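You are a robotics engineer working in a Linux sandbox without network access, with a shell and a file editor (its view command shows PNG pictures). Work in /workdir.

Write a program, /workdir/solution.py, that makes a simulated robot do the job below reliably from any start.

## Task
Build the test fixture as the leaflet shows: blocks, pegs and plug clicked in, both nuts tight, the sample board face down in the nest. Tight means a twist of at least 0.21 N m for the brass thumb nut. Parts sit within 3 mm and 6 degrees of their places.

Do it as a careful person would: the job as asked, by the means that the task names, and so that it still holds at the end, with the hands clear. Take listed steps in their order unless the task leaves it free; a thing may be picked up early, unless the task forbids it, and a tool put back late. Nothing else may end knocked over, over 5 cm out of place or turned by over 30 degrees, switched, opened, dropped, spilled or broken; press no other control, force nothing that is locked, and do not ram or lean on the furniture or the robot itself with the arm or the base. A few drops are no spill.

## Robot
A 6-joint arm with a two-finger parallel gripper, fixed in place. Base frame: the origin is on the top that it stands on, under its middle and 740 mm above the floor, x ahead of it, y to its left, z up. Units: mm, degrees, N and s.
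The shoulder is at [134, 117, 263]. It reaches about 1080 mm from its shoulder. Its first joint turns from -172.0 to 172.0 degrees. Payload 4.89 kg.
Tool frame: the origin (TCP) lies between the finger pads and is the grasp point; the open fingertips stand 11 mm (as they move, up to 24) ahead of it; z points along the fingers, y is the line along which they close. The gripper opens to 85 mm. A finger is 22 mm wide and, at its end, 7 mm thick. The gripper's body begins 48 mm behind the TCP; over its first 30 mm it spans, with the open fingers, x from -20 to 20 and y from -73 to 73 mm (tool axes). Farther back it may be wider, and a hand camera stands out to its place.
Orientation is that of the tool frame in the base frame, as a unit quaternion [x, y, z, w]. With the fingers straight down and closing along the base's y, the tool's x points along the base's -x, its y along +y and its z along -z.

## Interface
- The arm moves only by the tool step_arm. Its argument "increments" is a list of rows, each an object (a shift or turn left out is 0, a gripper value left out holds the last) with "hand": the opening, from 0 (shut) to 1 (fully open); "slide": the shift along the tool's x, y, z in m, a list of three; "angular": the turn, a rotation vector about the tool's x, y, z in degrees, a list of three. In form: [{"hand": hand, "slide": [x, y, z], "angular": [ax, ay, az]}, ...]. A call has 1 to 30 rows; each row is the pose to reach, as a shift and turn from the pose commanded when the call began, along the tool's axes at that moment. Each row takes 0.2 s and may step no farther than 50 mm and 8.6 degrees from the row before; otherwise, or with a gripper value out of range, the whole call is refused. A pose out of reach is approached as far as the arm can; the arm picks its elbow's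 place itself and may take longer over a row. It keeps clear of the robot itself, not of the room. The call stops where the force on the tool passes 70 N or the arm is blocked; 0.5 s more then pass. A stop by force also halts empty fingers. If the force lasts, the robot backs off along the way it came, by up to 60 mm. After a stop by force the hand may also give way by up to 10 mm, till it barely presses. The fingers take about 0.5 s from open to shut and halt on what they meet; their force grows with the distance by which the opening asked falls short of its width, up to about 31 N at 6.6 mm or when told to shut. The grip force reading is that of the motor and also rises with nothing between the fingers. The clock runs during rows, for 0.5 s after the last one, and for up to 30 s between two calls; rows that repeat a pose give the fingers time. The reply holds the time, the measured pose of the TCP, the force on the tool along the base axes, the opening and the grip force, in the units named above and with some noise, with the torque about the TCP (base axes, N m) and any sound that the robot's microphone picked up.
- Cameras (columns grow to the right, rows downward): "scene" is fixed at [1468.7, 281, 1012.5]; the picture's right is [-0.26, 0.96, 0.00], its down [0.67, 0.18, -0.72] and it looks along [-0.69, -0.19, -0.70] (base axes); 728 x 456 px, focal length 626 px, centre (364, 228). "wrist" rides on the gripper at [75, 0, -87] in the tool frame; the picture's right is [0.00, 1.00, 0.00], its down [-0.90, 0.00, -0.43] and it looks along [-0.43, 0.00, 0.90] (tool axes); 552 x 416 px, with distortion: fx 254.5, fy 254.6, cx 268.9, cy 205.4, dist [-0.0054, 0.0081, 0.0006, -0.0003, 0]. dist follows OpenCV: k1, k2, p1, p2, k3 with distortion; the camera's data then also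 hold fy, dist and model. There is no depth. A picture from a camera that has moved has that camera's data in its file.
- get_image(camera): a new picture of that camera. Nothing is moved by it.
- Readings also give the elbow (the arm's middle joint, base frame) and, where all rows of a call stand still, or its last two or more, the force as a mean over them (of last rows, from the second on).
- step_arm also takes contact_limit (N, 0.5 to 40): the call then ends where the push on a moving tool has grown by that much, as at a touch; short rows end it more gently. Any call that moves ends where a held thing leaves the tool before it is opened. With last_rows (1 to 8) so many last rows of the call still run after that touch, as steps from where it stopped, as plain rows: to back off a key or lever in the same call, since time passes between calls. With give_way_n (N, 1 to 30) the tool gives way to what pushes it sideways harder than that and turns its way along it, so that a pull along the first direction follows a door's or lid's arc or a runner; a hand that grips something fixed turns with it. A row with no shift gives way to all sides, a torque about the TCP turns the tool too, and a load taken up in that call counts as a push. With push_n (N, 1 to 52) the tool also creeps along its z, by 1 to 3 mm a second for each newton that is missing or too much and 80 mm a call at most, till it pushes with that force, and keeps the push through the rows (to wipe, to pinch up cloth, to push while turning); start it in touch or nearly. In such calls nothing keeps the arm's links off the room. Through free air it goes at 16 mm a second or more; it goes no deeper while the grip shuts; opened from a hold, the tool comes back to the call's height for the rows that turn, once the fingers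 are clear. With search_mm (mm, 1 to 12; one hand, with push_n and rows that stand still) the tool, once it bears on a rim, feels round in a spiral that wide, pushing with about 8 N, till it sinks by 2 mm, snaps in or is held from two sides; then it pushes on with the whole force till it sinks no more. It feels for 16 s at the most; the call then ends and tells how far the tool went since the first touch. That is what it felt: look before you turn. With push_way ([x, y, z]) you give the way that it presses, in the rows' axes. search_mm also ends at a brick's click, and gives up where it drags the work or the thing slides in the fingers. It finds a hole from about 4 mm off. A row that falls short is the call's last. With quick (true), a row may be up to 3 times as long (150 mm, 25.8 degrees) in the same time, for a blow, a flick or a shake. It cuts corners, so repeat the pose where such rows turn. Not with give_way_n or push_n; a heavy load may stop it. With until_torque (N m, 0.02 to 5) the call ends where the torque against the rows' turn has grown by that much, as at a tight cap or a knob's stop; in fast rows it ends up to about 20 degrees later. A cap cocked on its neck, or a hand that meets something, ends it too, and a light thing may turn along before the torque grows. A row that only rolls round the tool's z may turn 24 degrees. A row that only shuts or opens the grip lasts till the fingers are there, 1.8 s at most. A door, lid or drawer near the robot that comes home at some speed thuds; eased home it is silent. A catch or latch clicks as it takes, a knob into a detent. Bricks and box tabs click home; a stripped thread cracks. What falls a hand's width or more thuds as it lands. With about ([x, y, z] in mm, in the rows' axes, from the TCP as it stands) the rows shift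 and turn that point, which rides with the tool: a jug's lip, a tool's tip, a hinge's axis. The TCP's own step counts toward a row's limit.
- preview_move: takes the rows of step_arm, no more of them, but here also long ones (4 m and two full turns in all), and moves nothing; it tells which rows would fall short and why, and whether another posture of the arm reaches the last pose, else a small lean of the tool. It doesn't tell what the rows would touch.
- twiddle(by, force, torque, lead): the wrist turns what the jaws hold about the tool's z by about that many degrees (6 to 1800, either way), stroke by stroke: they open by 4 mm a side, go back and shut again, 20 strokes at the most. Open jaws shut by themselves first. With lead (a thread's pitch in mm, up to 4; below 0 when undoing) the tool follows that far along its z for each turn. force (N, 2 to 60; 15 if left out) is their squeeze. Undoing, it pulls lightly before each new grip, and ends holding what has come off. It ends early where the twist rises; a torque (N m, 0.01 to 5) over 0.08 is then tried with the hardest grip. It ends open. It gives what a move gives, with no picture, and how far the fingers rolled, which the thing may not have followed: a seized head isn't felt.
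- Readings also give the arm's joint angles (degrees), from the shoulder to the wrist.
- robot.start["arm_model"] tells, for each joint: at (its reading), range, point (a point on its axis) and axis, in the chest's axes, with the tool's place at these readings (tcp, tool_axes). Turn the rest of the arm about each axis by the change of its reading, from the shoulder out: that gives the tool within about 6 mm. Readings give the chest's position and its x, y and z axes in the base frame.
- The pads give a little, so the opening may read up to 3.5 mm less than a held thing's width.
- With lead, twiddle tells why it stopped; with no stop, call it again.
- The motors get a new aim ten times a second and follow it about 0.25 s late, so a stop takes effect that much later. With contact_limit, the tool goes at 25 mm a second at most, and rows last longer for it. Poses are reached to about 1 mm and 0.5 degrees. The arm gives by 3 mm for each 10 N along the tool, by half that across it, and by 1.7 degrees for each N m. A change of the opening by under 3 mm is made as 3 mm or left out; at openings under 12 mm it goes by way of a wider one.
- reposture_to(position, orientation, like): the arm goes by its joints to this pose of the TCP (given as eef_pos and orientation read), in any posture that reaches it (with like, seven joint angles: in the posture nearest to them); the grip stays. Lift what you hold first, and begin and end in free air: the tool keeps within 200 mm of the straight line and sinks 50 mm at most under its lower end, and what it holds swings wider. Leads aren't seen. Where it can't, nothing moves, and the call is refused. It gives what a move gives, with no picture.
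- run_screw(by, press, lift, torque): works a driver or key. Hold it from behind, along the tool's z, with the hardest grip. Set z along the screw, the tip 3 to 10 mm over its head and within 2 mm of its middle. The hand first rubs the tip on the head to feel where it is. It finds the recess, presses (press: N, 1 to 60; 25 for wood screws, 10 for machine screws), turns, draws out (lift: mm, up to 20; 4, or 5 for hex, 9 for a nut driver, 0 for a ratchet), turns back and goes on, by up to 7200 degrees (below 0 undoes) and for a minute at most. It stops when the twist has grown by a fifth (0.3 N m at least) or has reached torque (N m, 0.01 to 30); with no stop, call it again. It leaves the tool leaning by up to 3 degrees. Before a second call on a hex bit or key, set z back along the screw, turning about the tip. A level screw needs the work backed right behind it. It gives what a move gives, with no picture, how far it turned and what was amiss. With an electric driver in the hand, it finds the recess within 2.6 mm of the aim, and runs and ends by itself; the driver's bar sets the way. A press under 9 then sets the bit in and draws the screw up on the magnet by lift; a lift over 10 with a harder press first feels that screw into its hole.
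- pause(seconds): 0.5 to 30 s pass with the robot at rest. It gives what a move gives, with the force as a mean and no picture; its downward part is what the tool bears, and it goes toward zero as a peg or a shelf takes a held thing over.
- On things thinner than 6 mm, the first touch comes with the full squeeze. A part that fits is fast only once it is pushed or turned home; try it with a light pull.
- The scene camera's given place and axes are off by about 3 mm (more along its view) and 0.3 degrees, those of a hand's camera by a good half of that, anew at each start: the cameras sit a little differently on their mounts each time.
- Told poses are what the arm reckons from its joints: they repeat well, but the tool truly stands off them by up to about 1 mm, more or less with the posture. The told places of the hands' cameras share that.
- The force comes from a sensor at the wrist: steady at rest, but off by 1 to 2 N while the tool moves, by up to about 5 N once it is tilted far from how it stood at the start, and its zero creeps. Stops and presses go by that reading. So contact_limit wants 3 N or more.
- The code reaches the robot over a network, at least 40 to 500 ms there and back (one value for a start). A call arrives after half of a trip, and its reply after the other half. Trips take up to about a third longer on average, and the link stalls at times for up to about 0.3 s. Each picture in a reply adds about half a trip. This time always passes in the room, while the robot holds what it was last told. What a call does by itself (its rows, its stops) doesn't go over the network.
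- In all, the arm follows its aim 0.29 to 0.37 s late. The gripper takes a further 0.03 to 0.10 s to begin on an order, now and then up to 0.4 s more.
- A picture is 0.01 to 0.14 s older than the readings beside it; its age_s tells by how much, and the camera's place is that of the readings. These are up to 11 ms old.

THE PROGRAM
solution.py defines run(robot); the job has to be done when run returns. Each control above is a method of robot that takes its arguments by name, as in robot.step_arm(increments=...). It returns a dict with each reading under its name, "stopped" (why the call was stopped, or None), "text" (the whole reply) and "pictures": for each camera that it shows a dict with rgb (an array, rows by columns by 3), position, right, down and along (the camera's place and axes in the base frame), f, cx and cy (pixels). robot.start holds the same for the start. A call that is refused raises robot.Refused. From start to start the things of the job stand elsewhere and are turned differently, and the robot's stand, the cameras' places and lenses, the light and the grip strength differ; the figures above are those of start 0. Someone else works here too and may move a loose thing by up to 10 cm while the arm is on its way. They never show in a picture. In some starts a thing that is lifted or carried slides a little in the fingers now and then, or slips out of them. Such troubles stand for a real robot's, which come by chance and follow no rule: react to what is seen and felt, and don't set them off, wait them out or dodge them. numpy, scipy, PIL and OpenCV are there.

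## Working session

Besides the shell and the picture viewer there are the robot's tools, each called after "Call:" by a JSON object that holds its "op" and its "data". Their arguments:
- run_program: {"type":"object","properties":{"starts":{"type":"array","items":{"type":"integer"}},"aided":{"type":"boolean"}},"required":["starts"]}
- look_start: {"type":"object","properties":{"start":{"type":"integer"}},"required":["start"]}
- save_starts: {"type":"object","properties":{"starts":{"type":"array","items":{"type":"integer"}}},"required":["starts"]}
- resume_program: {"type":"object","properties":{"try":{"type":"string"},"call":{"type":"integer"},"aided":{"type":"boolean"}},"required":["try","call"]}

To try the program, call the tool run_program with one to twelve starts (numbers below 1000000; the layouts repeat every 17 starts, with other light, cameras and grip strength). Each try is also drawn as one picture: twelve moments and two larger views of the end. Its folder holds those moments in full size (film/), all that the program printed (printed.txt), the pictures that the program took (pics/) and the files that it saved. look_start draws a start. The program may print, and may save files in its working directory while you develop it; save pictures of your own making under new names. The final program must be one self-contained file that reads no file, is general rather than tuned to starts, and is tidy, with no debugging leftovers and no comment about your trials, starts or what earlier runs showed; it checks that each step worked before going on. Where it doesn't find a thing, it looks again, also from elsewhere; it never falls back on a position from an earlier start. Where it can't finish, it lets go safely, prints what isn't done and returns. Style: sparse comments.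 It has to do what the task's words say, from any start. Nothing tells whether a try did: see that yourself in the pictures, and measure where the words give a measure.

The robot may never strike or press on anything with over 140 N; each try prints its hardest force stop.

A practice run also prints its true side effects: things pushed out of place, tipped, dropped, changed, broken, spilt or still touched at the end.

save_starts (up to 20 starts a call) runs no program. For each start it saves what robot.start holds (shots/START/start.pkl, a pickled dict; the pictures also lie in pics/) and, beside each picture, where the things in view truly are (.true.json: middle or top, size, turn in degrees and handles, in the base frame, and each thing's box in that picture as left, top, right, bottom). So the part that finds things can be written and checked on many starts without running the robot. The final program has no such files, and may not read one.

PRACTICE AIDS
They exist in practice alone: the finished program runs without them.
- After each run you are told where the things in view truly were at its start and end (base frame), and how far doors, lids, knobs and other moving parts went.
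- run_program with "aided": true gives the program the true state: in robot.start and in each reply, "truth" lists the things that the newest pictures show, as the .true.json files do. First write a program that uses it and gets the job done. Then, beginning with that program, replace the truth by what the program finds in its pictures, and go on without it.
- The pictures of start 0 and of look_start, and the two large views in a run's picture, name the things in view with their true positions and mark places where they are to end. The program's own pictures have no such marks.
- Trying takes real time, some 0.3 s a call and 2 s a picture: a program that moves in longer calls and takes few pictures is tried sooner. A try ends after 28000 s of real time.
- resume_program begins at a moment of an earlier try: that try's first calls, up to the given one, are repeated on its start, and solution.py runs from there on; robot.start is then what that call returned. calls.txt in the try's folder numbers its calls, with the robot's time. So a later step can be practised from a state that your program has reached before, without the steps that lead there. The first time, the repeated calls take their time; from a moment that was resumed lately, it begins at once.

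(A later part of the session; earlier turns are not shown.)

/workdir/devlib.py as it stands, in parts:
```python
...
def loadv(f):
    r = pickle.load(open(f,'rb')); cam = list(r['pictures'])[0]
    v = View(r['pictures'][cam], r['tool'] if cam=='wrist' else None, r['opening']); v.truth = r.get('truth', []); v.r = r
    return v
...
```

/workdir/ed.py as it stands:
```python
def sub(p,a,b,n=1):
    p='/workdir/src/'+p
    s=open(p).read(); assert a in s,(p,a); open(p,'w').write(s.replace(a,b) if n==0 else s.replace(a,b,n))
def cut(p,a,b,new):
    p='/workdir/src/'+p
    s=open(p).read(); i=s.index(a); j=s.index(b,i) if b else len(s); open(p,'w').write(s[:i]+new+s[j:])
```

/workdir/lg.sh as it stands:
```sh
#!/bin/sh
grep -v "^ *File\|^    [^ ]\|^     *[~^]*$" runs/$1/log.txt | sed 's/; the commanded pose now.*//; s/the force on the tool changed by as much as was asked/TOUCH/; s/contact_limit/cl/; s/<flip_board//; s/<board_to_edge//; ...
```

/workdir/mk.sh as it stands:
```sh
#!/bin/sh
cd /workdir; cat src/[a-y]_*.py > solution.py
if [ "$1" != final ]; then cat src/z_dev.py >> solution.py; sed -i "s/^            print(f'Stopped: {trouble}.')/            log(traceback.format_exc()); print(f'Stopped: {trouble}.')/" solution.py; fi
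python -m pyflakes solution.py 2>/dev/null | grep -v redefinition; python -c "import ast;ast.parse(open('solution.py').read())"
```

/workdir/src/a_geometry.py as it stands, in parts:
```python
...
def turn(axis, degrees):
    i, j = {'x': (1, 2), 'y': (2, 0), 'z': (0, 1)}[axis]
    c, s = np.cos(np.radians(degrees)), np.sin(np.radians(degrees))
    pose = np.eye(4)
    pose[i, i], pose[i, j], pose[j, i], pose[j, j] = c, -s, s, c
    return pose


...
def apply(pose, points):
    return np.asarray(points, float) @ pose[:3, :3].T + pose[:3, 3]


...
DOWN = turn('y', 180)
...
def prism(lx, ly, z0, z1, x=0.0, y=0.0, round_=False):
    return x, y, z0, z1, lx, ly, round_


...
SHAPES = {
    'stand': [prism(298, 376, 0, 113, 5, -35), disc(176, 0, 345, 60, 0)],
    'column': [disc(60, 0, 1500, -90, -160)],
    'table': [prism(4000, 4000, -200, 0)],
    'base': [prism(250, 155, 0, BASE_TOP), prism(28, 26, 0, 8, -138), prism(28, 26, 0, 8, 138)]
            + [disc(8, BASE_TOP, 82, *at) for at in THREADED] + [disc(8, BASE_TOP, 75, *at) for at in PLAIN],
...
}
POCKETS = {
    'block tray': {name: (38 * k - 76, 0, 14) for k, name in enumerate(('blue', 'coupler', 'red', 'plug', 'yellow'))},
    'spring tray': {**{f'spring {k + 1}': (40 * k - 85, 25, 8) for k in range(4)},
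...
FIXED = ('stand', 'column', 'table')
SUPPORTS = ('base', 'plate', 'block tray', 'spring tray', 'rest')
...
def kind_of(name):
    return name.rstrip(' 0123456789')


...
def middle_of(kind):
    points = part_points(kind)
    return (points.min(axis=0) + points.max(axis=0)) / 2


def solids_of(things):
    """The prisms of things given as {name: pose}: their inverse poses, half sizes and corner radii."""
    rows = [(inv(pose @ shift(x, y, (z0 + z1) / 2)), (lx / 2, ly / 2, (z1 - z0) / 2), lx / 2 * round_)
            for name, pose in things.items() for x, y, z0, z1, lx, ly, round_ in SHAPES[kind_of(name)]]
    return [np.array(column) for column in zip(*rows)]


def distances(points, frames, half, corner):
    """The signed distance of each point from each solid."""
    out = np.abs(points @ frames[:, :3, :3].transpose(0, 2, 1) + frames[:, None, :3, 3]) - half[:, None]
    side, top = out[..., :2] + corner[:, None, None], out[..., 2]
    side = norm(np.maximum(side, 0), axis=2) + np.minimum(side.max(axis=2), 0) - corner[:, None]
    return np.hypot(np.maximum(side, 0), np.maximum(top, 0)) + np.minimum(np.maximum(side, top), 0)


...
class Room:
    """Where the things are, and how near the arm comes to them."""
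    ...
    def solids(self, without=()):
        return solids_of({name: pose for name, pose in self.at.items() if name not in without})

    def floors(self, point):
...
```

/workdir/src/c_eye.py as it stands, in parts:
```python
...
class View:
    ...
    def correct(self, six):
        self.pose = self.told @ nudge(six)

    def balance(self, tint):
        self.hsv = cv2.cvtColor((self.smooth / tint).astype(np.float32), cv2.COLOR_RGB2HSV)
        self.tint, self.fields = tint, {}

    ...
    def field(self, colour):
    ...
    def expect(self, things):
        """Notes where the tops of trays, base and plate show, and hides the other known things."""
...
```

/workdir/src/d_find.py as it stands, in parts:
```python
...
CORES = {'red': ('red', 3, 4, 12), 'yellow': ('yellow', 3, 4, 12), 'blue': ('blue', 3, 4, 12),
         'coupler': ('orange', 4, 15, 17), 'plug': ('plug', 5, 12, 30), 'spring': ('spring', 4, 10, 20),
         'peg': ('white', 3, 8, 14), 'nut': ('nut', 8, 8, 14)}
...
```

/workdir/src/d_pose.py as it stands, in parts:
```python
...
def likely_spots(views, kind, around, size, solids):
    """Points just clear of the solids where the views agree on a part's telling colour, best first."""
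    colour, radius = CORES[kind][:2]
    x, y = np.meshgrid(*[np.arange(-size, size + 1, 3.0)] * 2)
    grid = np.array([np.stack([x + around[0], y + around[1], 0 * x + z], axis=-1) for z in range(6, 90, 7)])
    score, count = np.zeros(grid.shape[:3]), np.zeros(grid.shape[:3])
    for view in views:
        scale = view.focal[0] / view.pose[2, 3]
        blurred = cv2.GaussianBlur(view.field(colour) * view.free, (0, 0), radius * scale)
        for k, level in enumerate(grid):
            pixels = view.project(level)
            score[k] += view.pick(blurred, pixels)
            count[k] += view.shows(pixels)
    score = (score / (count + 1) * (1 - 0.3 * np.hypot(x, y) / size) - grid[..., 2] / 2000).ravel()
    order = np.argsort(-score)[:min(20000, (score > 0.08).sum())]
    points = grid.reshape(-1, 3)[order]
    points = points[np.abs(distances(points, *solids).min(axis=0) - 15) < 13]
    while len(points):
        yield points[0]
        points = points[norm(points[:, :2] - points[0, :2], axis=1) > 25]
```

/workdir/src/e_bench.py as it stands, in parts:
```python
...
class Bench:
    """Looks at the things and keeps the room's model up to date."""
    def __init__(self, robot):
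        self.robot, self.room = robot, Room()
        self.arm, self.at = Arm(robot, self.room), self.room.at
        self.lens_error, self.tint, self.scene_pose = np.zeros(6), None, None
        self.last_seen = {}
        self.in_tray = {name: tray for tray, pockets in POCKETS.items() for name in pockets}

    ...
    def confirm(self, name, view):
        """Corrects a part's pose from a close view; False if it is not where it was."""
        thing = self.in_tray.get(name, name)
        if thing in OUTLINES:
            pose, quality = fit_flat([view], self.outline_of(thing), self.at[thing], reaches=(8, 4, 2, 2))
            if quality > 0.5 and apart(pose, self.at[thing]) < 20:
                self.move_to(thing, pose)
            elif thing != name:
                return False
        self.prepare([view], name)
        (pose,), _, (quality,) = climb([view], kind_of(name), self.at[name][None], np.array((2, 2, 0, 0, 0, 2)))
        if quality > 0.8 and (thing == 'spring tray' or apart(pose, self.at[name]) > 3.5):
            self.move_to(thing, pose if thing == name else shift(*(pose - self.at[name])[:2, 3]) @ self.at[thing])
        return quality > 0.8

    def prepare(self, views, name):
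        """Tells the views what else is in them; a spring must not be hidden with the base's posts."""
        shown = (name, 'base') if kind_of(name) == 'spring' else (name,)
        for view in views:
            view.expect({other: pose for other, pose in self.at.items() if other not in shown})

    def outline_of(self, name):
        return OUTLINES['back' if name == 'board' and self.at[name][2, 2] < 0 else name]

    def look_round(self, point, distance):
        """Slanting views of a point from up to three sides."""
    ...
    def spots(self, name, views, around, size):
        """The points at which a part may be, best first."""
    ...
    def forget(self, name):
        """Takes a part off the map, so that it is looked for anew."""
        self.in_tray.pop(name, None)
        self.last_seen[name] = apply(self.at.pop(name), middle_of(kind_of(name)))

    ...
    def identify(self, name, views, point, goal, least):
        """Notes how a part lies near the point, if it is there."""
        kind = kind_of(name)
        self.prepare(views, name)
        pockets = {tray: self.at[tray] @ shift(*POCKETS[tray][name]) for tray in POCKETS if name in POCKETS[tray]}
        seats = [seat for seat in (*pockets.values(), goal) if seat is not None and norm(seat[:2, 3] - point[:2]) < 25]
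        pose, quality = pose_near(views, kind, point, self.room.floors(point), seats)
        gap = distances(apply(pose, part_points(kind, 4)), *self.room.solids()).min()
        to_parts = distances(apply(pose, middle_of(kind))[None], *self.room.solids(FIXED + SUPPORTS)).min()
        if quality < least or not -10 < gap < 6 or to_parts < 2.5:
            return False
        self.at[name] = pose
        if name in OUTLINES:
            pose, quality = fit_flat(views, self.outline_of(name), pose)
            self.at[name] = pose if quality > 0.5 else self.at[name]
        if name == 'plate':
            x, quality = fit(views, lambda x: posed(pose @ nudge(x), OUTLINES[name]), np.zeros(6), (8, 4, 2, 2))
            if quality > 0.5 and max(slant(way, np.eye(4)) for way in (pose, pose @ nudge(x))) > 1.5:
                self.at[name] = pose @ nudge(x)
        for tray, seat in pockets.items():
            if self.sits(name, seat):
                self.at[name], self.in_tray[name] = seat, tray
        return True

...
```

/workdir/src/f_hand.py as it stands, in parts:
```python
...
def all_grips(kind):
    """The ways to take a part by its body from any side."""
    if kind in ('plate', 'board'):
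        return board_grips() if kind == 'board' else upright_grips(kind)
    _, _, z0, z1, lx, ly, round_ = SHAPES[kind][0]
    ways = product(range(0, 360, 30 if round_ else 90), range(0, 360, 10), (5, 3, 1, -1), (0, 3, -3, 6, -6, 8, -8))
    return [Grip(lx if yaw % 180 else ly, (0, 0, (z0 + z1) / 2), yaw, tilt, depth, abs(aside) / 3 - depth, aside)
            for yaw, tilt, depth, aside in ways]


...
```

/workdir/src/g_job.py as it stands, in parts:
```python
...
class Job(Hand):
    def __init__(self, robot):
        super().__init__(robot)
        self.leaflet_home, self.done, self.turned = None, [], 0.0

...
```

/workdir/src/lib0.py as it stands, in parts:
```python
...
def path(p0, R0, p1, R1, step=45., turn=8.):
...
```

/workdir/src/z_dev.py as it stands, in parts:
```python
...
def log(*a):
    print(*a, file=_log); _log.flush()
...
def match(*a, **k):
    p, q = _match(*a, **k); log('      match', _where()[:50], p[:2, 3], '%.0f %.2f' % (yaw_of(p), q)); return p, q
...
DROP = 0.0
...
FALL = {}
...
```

```bash
cd /workdir && sed -n 1,41p src/d_find.py; grep -n "PIC\|FALL\|TROUBLE\|POSE" runs/054_start125/log.txt | tail -32 | cut -c1-110 | grep -v "no place"; ./lg.sh 054_start124 150 | grep -A14 "POSE coupler" | head -30
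```

```text
# ---------------------------------------------------------------- finding the things

def patch(colour, z, lx, ly, border=12):
    return [(colour, z, -1, lx + 2 * border, ly + 2 * border, 0, 0), (colour, z, 1, lx, ly, 0, 0)]


def board_pattern(face_up, z):
    side = 1 if face_up else -1
    colour = 'face' if face_up else 'back'
    pattern = [(colour, z, -1, 104, 76, 0, 0), (colour, z, 1.5, 51, 56, -16.3, 0),
               (colour, z, 1.5, 33, 39, 25.6, 8.5 * side)]
    if face_up:
        pattern += [('face', z, 0, 27, 38, 26.5, 8.5), ('dark', z + 4, 2, 25, 36, 26.5, 8.5),
                    ('dark', z + 4, -2, 14, 24, 26.5, 8.5), ('dark', z + 4, 2, 12, 16, 3.7, -20.3)]
    return pattern


BOARD_CORNERS = [(-42, -28), (9.3, -28), (9.3, -11), (42, -11), (42, 28), (-42, 28)]
PATTERNS = {
    'board': board_pattern(True, TRAY_TOP + 4),
    'base': patch('base', BASE_TOP, 250, 155),
    'spring tray': patch('pink', 13, 220, 100),
    'block tray': patch('pink', TRAY_TOP, 200, 70),
    'plate': patch('dark', PLATE_THICK, 190, 130) + [('dark', PLATE_THICK, 0, 130, 66, 0, 0),
                                                     ('orange', 26, 12, 12, 28, 50, -7)],
}
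OUTLINES = {
    'board': outline(BOARD_CORNERS, 2, 4, 3),
    'back': outline([(-41.4, 27.4), (39.2, 27.4), (39.2, -9.4), (9.3, -9.4), (9.3, -27.4), (-41.4, -27.4)], -2, -4, 3),
    'base': np.vstack([oblong(250, 155, BASE_TOP, 12, spacing=12)]
                      + [oblong(lx, ly, BASE_TOP, 0, x, y, True, 3) for x, y, lx, ly in SLOTS.values()]),
    'spring tray': oblong(220, 100, 13, 13),
    'block tray': oblong(200, 70, TRAY_TOP, TRAY_TOP),
    'leaflet': oblong(420, 300, 0, 0, 0, 150, spacing=10),
    'plate': np.vstack([oblong(190, 130, PLATE_THICK, PLATE_THICK, spacing=6),
                        oblong(45.7, 56.6, PLATE_THICK, PLATE_THICK, -11.45, 0, True)]
                       + [oblong(8.6, 8.6, PLATE_THICK, 0, x, y, True) for x, y in SOCKETS]
                       + [ring(9.3, PLATE_THICK, 0, x, y, True, 10) for x in (-80, 80) for y in (-50, 50)]),
}
72:25 PIC 008_fetch_ 
81:32 PIC 009_set_down_board HELD board off(tool) [ 0.82  0.21 -0.95] tilt 0/0 yaw 44.0/135
87:38 PIC 010_flip_board_ 
100:49 PIC 011_look_ 
105:51 PIC 012_fetch_ 
114:58 PIC 013_click_in_red HELD red off(tool) [ 0.17 -0.18 -0.2 ] tilt 0/0 yaw 45.0/45
121:64 PIC 014_fetch_ 
130:71 PIC 015_click_in_yellow HELD yellow off(tool) [-0.95  0.34  0.6 ] tilt 0/0 yaw 45.0/45
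139:79 PIC 016_fetch_ 
147:85 PIC 017_click_in_blue HELD blue off(tool) [-0.71 -0.22  0.1 ] tilt 0/0 yaw 45.0/45
154:91 PIC 018_fetch_ 
162:FORCED FALL coupler 0.42
165:TROUBLE Lost ('forced',) click_in
168:101 PIC 019_look_ 
172:104 PIC 020_look_ 
174:106 PIC 021_look_ 
176:108 PIC 022_look_ 
178:110 PIC 023_look_ 
181:113 PIC 024_look_ 
188:116 PIC 025_look_ 
190:118 PIC 026_look_ 
192:120 PIC 027_look_ 
194:122 PIC 028_look_ 
196:124 PIC 029_look_ 
198:126 PIC 030_look_ 
204:128 PIC 031_look_ 
206:130 PIC 032_look_ 
208:TROUBLE Trouble ('out of reach',) travel<look<overview<survey<locate
213:TROUBLE Stuck ('the coupler cannot be found',) locate
228:132 PIC 033_return_leaflet_ 
242:145 PIC 034_return_leaflet_ 
POSE coupler 3 q1.66 [477. -57.  16.] tilt 90 err [ 0.1 -0.3  0. ] true tilt 90 31s
      plan coupler 123 w20 cost -5.0 lean 30->60 goal tilt 0  1.7s
161 t506 order<travel<fetch 28  [487.9,-87.2,108.3] F [-0.1,0.7,-1.5] tq [-0.05,0.06,0.04] o 32.1 g 0.1 
162 t510 order<travel<fetch 11  [498.8,-99.5,92.4] F [-0.5,0.1,-2.8] tq [0.16,0.05,0.01] o 32.1 g 0.1 
163 PIC 040_fetch_ 
      climb confirm<fetch<regrasp coupler q0.73 [-0.   0.  -1.5 -0.  -3.6  0. ]
TROUBLE Lost ('the coupler is not where it was',) fetch<regrasp
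164 t513 order<back_off<recover 6  [510.5,-121.2,136.6] F [-0.4,0.4,-3.1] tq [0.13,0.06,-0.03] o 32.1 g 0.1 
165 t515 order<travel<look<look_round<locate 6  [486.6,-67.3,129.0] F [0.3,0.1,-2.5] tq [0.11,0.14,0.01] o 0.0 g 27.1 
166 PIC 041_look_ 
167 t521 order<travel<look<look_round<locate 20  [463.0,-61.4,129.2] F [-1.1,0.5,-0.1] tq [-0.08,-0.14,-0.01] o 0.0 g 27.1 
168 PIC 042_look_ 
169 t528 order<travel<look<look_round<locate 25  [480.3,-44.1,128.6] F [1.1,0.6,1.9] tq [0.01,0.11,-0.04] o 0.0 g 27.1 
170 PIC 043_look_ 
171 t533 order<travel<look<overview<survey 13  [441.6,105.5,344.1] F [-0.7,0.6,-0.7] tq [-0.08,-0.09,-0.01] o 0.0 g 27.4 
```

```bash
cd /workdir && python - <<'E'
import cv2,numpy as np
a=[cv2.imread(f'runs/054_start125/{n}.png') for n in ('019_look_','020_look_','021_look_')]
b=[cv2.imread(f'runs/054_start124/{n}.png') for n in ('040_fetch_','041_look_','042_look_')]
cv2.imwrite('v/a.png',np.vstack([np.hstack(a),np.hstack(b)]))
E
```

```text
(no output)
```

View /workdir/v/a.png

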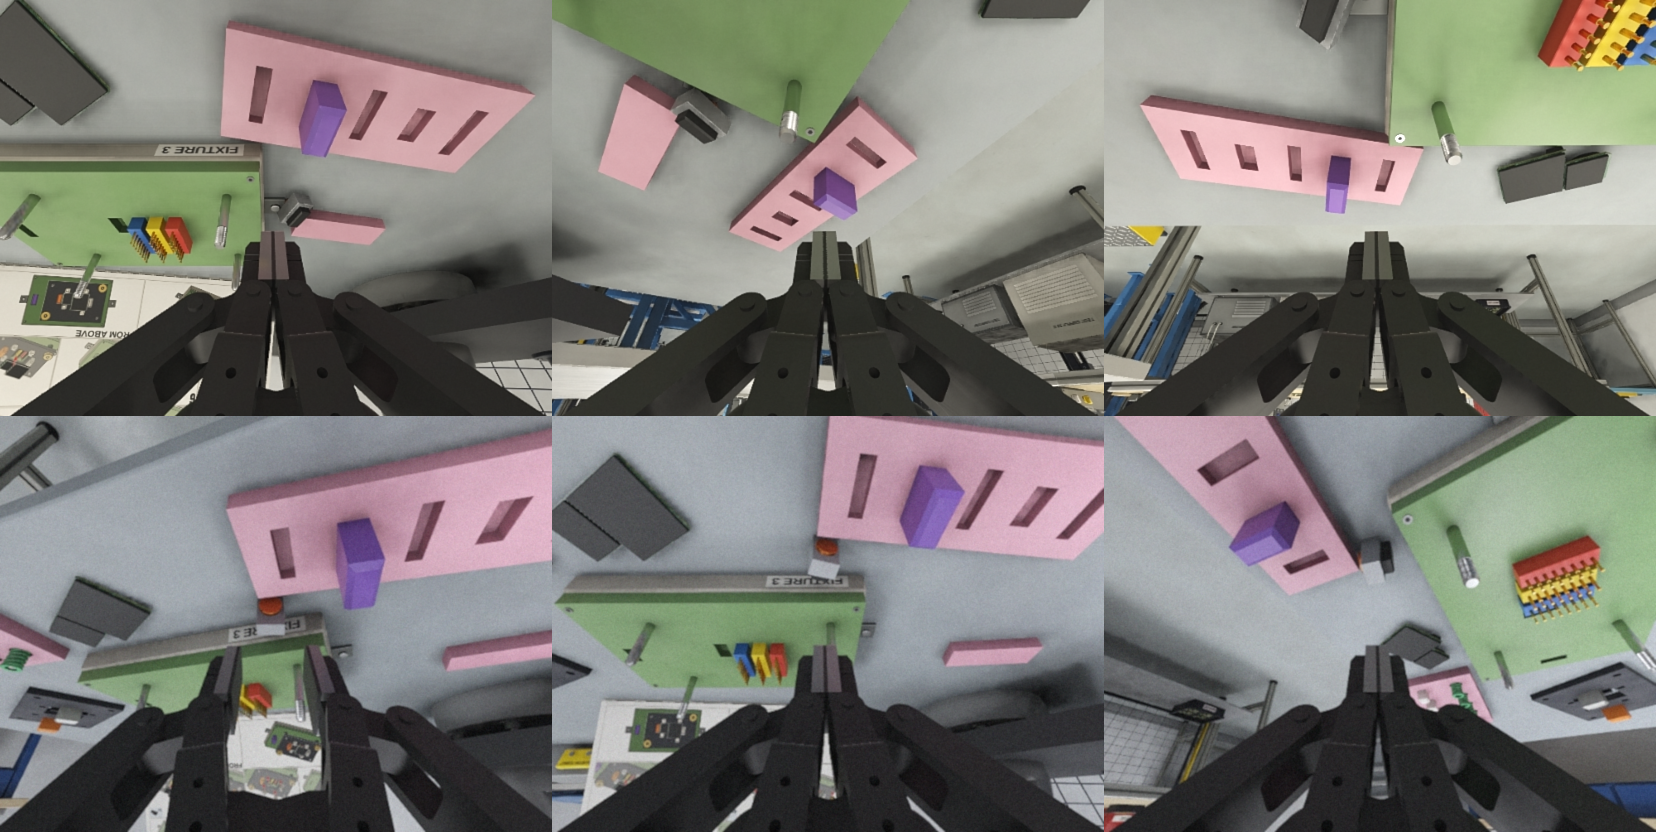

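```bash
cd /workdir && cat devlib.py | head -60; cat runs/04*/log.txt runs/05*/log.txt runs/03[5-9]*/log.txt | grep "climb confirm" | awk '{for(i=1;i<=NF;i++) if($i ~ /^q-?[0-9]/){q=substr($i,2); if(q<1.25) print q,$2,$3}}' | sort -n | awk '{print $1,$3,substr($2,9,22)}' | tr '\n' ';' | cut -c1-5000; nproc
```

```text
import pickle, glob, sys, time, os
for f in sorted(os.path.basename(g)[:-3] for g in glob.glob('/workdir/src/[a-y]_*.py')):
    if os.path.exists(f'/workdir/src/{f}.py'): exec(open(f'/workdir/src/{f}.py').read())
np.set_printoptions(suppress=True, precision=2, linewidth=170)
def loadv(f):
    r = pickle.load(open(f,'rb')); cam = list(r['pictures'])[0]
    v = View(r['pictures'][cam], r['tool'] if cam=='wrist' else None, r['opening']); v.truth = r.get('truth', []); v.r = r
    return v
def save(name, ims, cols=1):
    h = max(i.shape[0] for i in ims); w = max(i.shape[1] for i in ims)
    S = np.zeros(((len(ims) + cols - 1) // cols * h, cols * w, 3), np.uint8)
    for k, im in enumerate(ims): S[k // cols * h:k // cols * h + im.shape[0], k % cols * w:k % cols * w + im.shape[1]] = im
    cv2.imwrite(name, S[..., ::-1])
def draw(v, models, sc=1, mask=True):
    im = v.rgb.copy()
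    if mask: im[v.free == 0, 2] = 120
    im = cv2.resize(im, None, fx=sc, fy=sc, interpolation=cv2.INTER_CUBIC)
    for m in models:
        for u in (v.project(m[:, :3]) + .5) * sc - .5:
            if abs(u).max() < 9000: cv2.circle(im, tuple(np.round(u).astype(int)), 1 if sc > 1 else 0, (255, 0, 0), -1)
    return im
-0.55 peg fetch<regrasp;0.00 peg fetch<regrasp;0.00 peg fetch<regrasp;0.00 peg fetch<regrasp;0.00 peg fetch<regrasp;0.00 peg fetch<regrasp;0.50 peg fetch<regrasp;0.70 plate fetch<thread_on;0.73 coupler fetch<regrasp;1.01 peg fetch<regrasp;1.02 spring lower<thread_on;
2
```

```bash
cd /workdir && cat > t30.py <<'E'
"""rank of the true spot for the first look_round after each fall"""
from devlib import *
import re
TRUE = {'red': 'red probe block', 'yellow': 'yellow probe block', 'blue': 'blue probe block', 'coupler': 'coil coupler', 'plate': 'nest plate',
         'board': 'sample board', 'spring': 'green spring', 'peg': 'white guide peg', 'nut': 'brass thumb nut', 'plug': 'plug'}
def cases(pat):
    for d in sorted(glob.glob(f'runs/{pat}')):
        if not os.path.exists(d+'/log.txt'): continue
        L = open(d+'/log.txt').read().split('\n')
        for i, l in enumerate(L):
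            m = re.match(r'FORCED (?:FALL|DROP) (\w+(?: \d(?= |$))?)', l)
            if m:
                pics = [x.split()[2] for x in L[i:i+60] if ' PIC ' in x and '_look_' in x][:3]
                if len(pics) == 3: yield d, m.group(1), pics
def bench(r):
    b = Bench.__new__(Bench); b.room = Room(); b.at = b.room.at; b.at.update(r['at']); b.in_tray = r['in_tray']; b.done = []
    return b
def views_of(d, pics):
    vs = [loadv(f'{d}/{p}.pkl') for p in pics]
    for v in vs: v.correct(v.r['lens']); v.balance(v.r['tint'])
    return vs
if __name__ == '__main__':
    kinds = sys.argv[1].split(',')
    for d, name, pics in cases('0[345]*'):
        kind = kind_of(name)
        if kind not in kinds: continue
        vs = views_of(d, pics); b = bench(vs[0].r); b.at.pop(name, None)
        known = [apply(p, middle_of(kind)) for n, p in b.at.items() if kind_of(n) == kind]
        T = [t for v in vs for t in v.truth if TRUE[kind] in t['name'] and all(norm(t['centre'] - k) > 8 for k in known)]
        if not T: print(d, name, 'not in view'); continue
        t = np.array(T[0]['centre'])
        A = np.array([v.pose[:3, 3] - (v.pose @ turn('y', -14) @ turn('y', 14))[:3, 2] * 0 for v in vs])
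        b.prepare(vs, name)
        sp = b.spots(name, vs, t + (20, 10, 0), 130)
        print(d, name, t, 'tilt', T[0]['tilt'], [int(norm(p - t)) for p in sp])
E
python t30.py coupler,nut,peg
```

```text
runs/043_start103 nut 1 [ 482. -314.   24.] tilt 39 [17, 12, 118, 139]
runs/043_start107 nut 2 [645. 192.   8.] tilt 0 [2, 84, 98, 36]
runs/043_start110 nut 2 [ 379. -227.   14.] tilt 90 [2, 113, 91, 98]
runs/043_start110 peg 1 [ 395. -418.   46.] tilt 0 [9, 98, 62, 43]
runs/043_start110 peg 2 [ 443. -367.   12.] tilt 0 [8, 70]
runs/043_start112 peg 4 [768. 152.  25.] tilt 0 [9, 102, 122, 85]
runs/043_start115 nut 1 [ 882. -501. -726.] tilt 90 []
runs/043_start117 nut 2 [474. 163.  81.] tilt 0 [5, 110, 104, 67]
runs/053_start103 nut 1 [ 472. -302.   27.] tilt 90 [15, 23, 12, 120]
runs/053_start107 nut 2 [781. 228.  21.] tilt 0 [6, 30, 39]
runs/053_start112 peg 1 [702. 429.   7.] tilt 90 [131, 121, 155, 104]
runs/053_start112 peg 4 [488.  81.  73.] tilt 90 [11, 105, 40, 62]
runs/053_start114 peg 1 [580. 226.   7.] tilt 90 [6, 78, 35, 125]
runs/053_start114 peg 3 [698. 172.  12.] tilt 0 [8]
runs/053_start117 nut 2 [474. 163.  81.] tilt 0 [6, 101, 104, 50]
runs/053_start118 nut 1 [609.  11.   8.] tilt 0 [20, 7, 52, 83]
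runs/053_start121 peg 2 [619.  70.  12.] tilt 0 [8, 113, 88]
runs/054_start103 nut 1 [ 487. -321.   21.] tilt 0 [8, 21, 114, 133]
runs/054_start110 peg 2 [ 452. -345.    7.] tilt 90 [6, 74]
runs/054_start110 peg 3 [ 433. -382.    7.] tilt 90 [6, 81, 43]
runs/054_start110 peg 4 [ 437. -308.   20.] tilt 90 [7, 31, 53]
runs/054_start123 nut 1 [ 550. -109.    8.] tilt 180 [2, 27, 33, 112]
runs/054_start123 peg 1 [443.  75.  63.] tilt 90 [7, 145, 129, 116]
runs/054_start124 coupler [477. -57.  16.] tilt 90 []
runs/054_start125 coupler [356. -34.  14.] tilt 164 []
runs/054_start126 nut 1 [540. -16.  18.] tilt 6 [151, 136, 116, 117]
runs/054_start127 coupler [ 358. -617.   13.] tilt 0 [14, 49, 25, 25]
runs/054_start127 peg 1 [ 332. -499.   64.] tilt 103 [6, 41, 36, 44]
runs/054_start128 coupler [ 395. -168.   13.] tilt 0 [7]
runs/054_start128 peg 4 [708. 164.  25.] tilt 0 [9, 32, 31]
runs/054_start129 peg 2 [689.  81.  12.] tilt 0 [8, 151, 97]
```

```bash
cd /workdir && python - <<'E'
from ed import *
# window in the plate
sub('a_geometry.py','''POCKETS = {
''','''SHAPES['plate with window'] = [prism(60.7, 130, 0, 10, -64.65), prism(83.6, 130, 0, 10, 53.2), *SHAPES['plate'][1:],
                               *(prism(46, 36.7, 0, 10, -11.45, y) for y in (-46.65, 46.65))]
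POCKETS = {
''')
sub('a_geometry.py','''        return solids_of({name: pose for name, pose in self.at.items() if name not in without})
''','''        return solids_of({'plate with window' if name == 'plate' else name: pose
                          for name, pose in self.at.items() if name not in without})
''')
sub('f_hand.py','''    ways = product(range(0, 360, 30 if round_ else 90), range(0, 360, 10), (5, 3, 1, -1), (0, 3, -3, 6, -6, 8, -8))
''','''    depths = (5, 3, 1, -1) if round_ else (5, 3, 1, -1, -3.5)
    ways = product(range(0, 360, 30 if round_ else 90), range(0, 360, 10), depths, (0, 3, -3, 6, -6, 8, -8))
''')
sub('d_pose.py','''        blurred = cv2.GaussianBlur(view.field(colour) * view.free, (0, 0), radius * scale)
''','''        field = view.field(colour) + (0.6 * view.field('black') if kind == 'coupler' else 0)
        blurred = cv2.GaussianBlur(field * view.free, (0, 0), radius * scale)
''')
cut('e_bench.py','    def prepare(self','    def outline_of','''    def prepare(self, views, name):
        """Tells the views what else is in them; the base's posts and the board's plain back may hold the part."""
        kind = kind_of(name)
        shown = [name, 'base'] if kind == 'spring' else [name]
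        if kind not in ('coupler', 'plate') and self.at.get('board', DOWN)[2, 2] < 0:
            shown.append('board')
        for view in views:
            view.expect({other: pose for other, pose in self.at.items() if other not in shown})

''')
sub('e_bench.py','''        to_parts = distances(apply(pose, middle_of(kind))[None], *self.room.solids(FIXED + SUPPORTS)).min()
        if quality < least or not -10 < gap < 6 or to_parts < 2.5:
            return False
''','''        there = [other for other, place in self.at.items() if kind_of(other) in CORES
                 and distances(apply(pose, middle_of(kind))[None], *solids_of({other: place})).min() < 2.5]
        if quality < least or not -10 < gap < 6 or any(other in self.done for other in there):
            return False
        for other in there:
            self.forget(other)
''')
sub('e_bench.py','        self.last_seen = {}\n','        self.last_seen, self.done = {}, []\n')
sub('g_job.py','        self.leaflet_home, self.done, self.turned = None, [], 0.0','        self.leaflet_home, self.turned = None, 0.0')
sub('e_bench.py','''        return quality > 0.8

''','''        return quality > 0.6

''')
E
python t30.py coupler,nut,peg,spring,red,yellow,blue,plug
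```

```text
runs/043_start103 nut 1 [ 482. -314.   24.] tilt 39 [17, 12, 118, 139]
runs/043_start106 red [450.  93.  40.] tilt 90 [14, 11, 73]
runs/043_start106 blue [434. -92.  17.] tilt 0 [14, 12, 49, 50]
runs/043_start107 yellow [538. -19.   6.] tilt 90 [13, 15, 113, 50]
runs/043_start107 nut 2 [645. 192.   8.] tilt 0 [2, 84, 98, 36]
runs/043_start110 spring 4 [ 335. -338.   45.] tilt 0 [4, 50, 50, 69]
runs/043_start110 nut 2 [ 379. -227.   14.] tilt 90 [2, 113, 91, 98]
runs/043_start110 peg 1 [ 395. -418.   46.] tilt 0 [9, 98, 62, 43]
runs/043_start110 peg 2 [ 443. -367.   12.] tilt 0 [8, 70]
runs/043_start112 spring 1 [458. -18.  45.] tilt 0 [5, 51, 60, 45]
runs/043_start112 spring 4 [598. 186.  11.] tilt 0 [2, 53, 142, 36]
runs/043_start112 peg 4 [768. 152.  25.] tilt 0 [9, 102, 122, 85]
runs/043_start115 blue [496. -72.   6.] tilt 90 [11, 18, 56, 37]
runs/043_start115 spring 3 [613. 151.   7.] tilt 90 [1, 53, 39, 32]
runs/043_start115 nut 1 [ 882. -501. -726.] tilt 90 []
runs/043_start117 nut 2 [474. 163.  81.] tilt 0 [5, 110, 103, 67]
runs/043_start118 red [395.  92.  40.] tilt 90 [13, 14, 44, 61]
runs/043_start118 blue [435.  13.  40.] tilt 90 [1, 44, 24, 30]
runs/043_start118 spring 3 [544.  92.  45.] tilt 0 [7, 34, 43, 43]
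runs/043_start118 spring 4 [660. 197.   7.] tilt 90 [1, 37]
runs/043_start120 spring 2 [ 425. -425.    7.] tilt 90 [1, 39, 53, 72]
runs/043_start120 spring 3 [ 423. -302.   24.] tilt 0 [3, 31, 41]
runs/053_start103 nut 1 [ 472. -302.   27.] tilt 90 [15, 23, 12, 120]
runs/053_start106 red [429.  28.  51.] tilt 0 [14, 17, 80, 36]
runs/053_start106 blue [ 724. -425. -734.] tilt 90 []
runs/053_start107 yellow [519.  -2.   6.] tilt 90 [13, 12, 107, 61]
runs/053_start107 nut 2 [781. 228.  21.] tilt 0 [6, 30, 39]
runs/053_start112 spring 1 [458. -19.  45.] tilt 0 [5, 42, 58, 65]
runs/053_start112 spring 4 [597. 185.  11.] tilt 0 [2, 44, 140, 30]
runs/053_start112 peg 1 [702. 429.   7.] tilt 90 [131, 121, 155, 104]
runs/053_start112 peg 4 [488.  81.  73.] tilt 90 [11, 105, 40, 62]
runs/053_start114 blue [382. -36.  23.] tilt 61 [10, 62, 36, 20]
runs/053_start114 spring 3 [596. 158.   7.] tilt 90 [2, 31, 31]
runs/053_start114 peg 1 [580. 226.   7.] tilt 90 [6, 78, 35, 125]
runs/053_start114 peg 3 [698. 172.  12.] tilt 0 [8]
runs/053_start117 nut 2 [474. 163.  81.] tilt 0 [6, 101, 103, 50]
runs/053_start118 yellow [482.  77.  40.] tilt 90 [7, 18, 34, 74]
runs/053_start118 spring 2 [361.  49.  45.] tilt 0 [7, 41, 51, 52]
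runs/053_start118 spring 3 [675. 143.  24.] tilt 0 [3, 32]
runs/053_start118 nut 1 [609.  11.   8.] tilt 0 [2, 95, 93, 35]
runs/053_start120 spring 2 [ 415. -467.    7.] tilt 90 [6, 43, 120, 20]
runs/053_start120 spring 3 [ 422. -301.   24.] tilt 0 [3, 31, 41]
runs/053_start121 peg 2 [619.  70.  12.] tilt 0 [8, 113]
runs/054_start103 nut 1 [ 487. -321.   21.] tilt 0 [8, 21, 114, 133]
runs/054_start110 peg 2 [ 452. -345.    7.] tilt 90 [6, 74]
runs/054_start110 peg 3 [ 433. -382.    7.] tilt 90 [6, 81, 43]
runs/054_start110 peg 4 [ 437. -308.   20.] tilt 90 [7, 31, 53]
runs/054_start120 spring 2 [ 431. -373.    7.] tilt 90 [1, 93, 42, 42]
runs/054_start120 spring 3 [ 422. -302.   24.] tilt 0 [3, 31, 41]
runs/054_start123 spring 3 [682. 147.  11.] tilt 0 [2, 34]
runs/054_start123 nut 1 [ 550. -109.    8.] tilt 180 [2, 27, 33, 26]
runs/054_start123 peg 1 [443.  75.  63.] tilt 90 [7, 145, 129, 119]
runs/054_start124 yellow [488. -49.  17.] tilt 0 [8, 19, 39, 52]
runs/054_start124 coupler [477. -57.  16.] tilt 90 [10, 23, 69, 19]
runs/054_start125 coupler [356. -34.  14.] tilt 164 [22, 8, 42, 67]
runs/054_start126 red [420. -70.  17.] tilt 0 [4, 23, 64, 43]
runs/054_start126 nut 1 [540. -16.  18.] tilt 6 [2, 151, 136, 119]
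runs/054_start127 blue [ 325. -494.   66.] tilt 83 [11, 17, 21, 38]
runs/054_start127 coupler [ 358. -617.   13.] tilt 0 [14, 25, 27, 142]
runs/054_start127 spring 1 [ 412. -451.   11.] tilt 0 [2, 52, 52, 36]
runs/054_start127 peg 1 [ 332. -499.   64.] tilt 103 [6, 41, 36, 44]
runs/054_start128 yellow [405. -64.  17.] tilt 0 [18, 10, 44, 66]
runs/054_start128 coupler [ 395. -168.   13.] tilt 0 [7, 60]
runs/054_start128 spring 4 [708. 260.  24.] tilt 0 [3, 37, 30]
runs/054_start128 peg 4 [708. 164.  25.] tilt 0 [9, 32, 31, 133]
runs/054_start129 spring 1 [622. 105.  11.] tilt 180 [4, 23, 37, 32]
runs/054_start129 spring 4 [735. 281.  11.] tilt 180 [2, 30, 29, 25]
runs/054_start129 peg 2 [689.  81.  12.] tilt 0 [8, 151, 97]
```

```bash
cd /workdir && ./mk.sh; tail -1 runs/043_start103/solution.py >> solution.py; tail -1 solution.py
```

```text
FALL = {'peg': 0.2, 'spring': 0.2, 'nut': 0.25, 'red': .2, 'yellow': .2, 'blue': .2, 'coupler': .2, 'plug': .25, 'board': 0.2}
```

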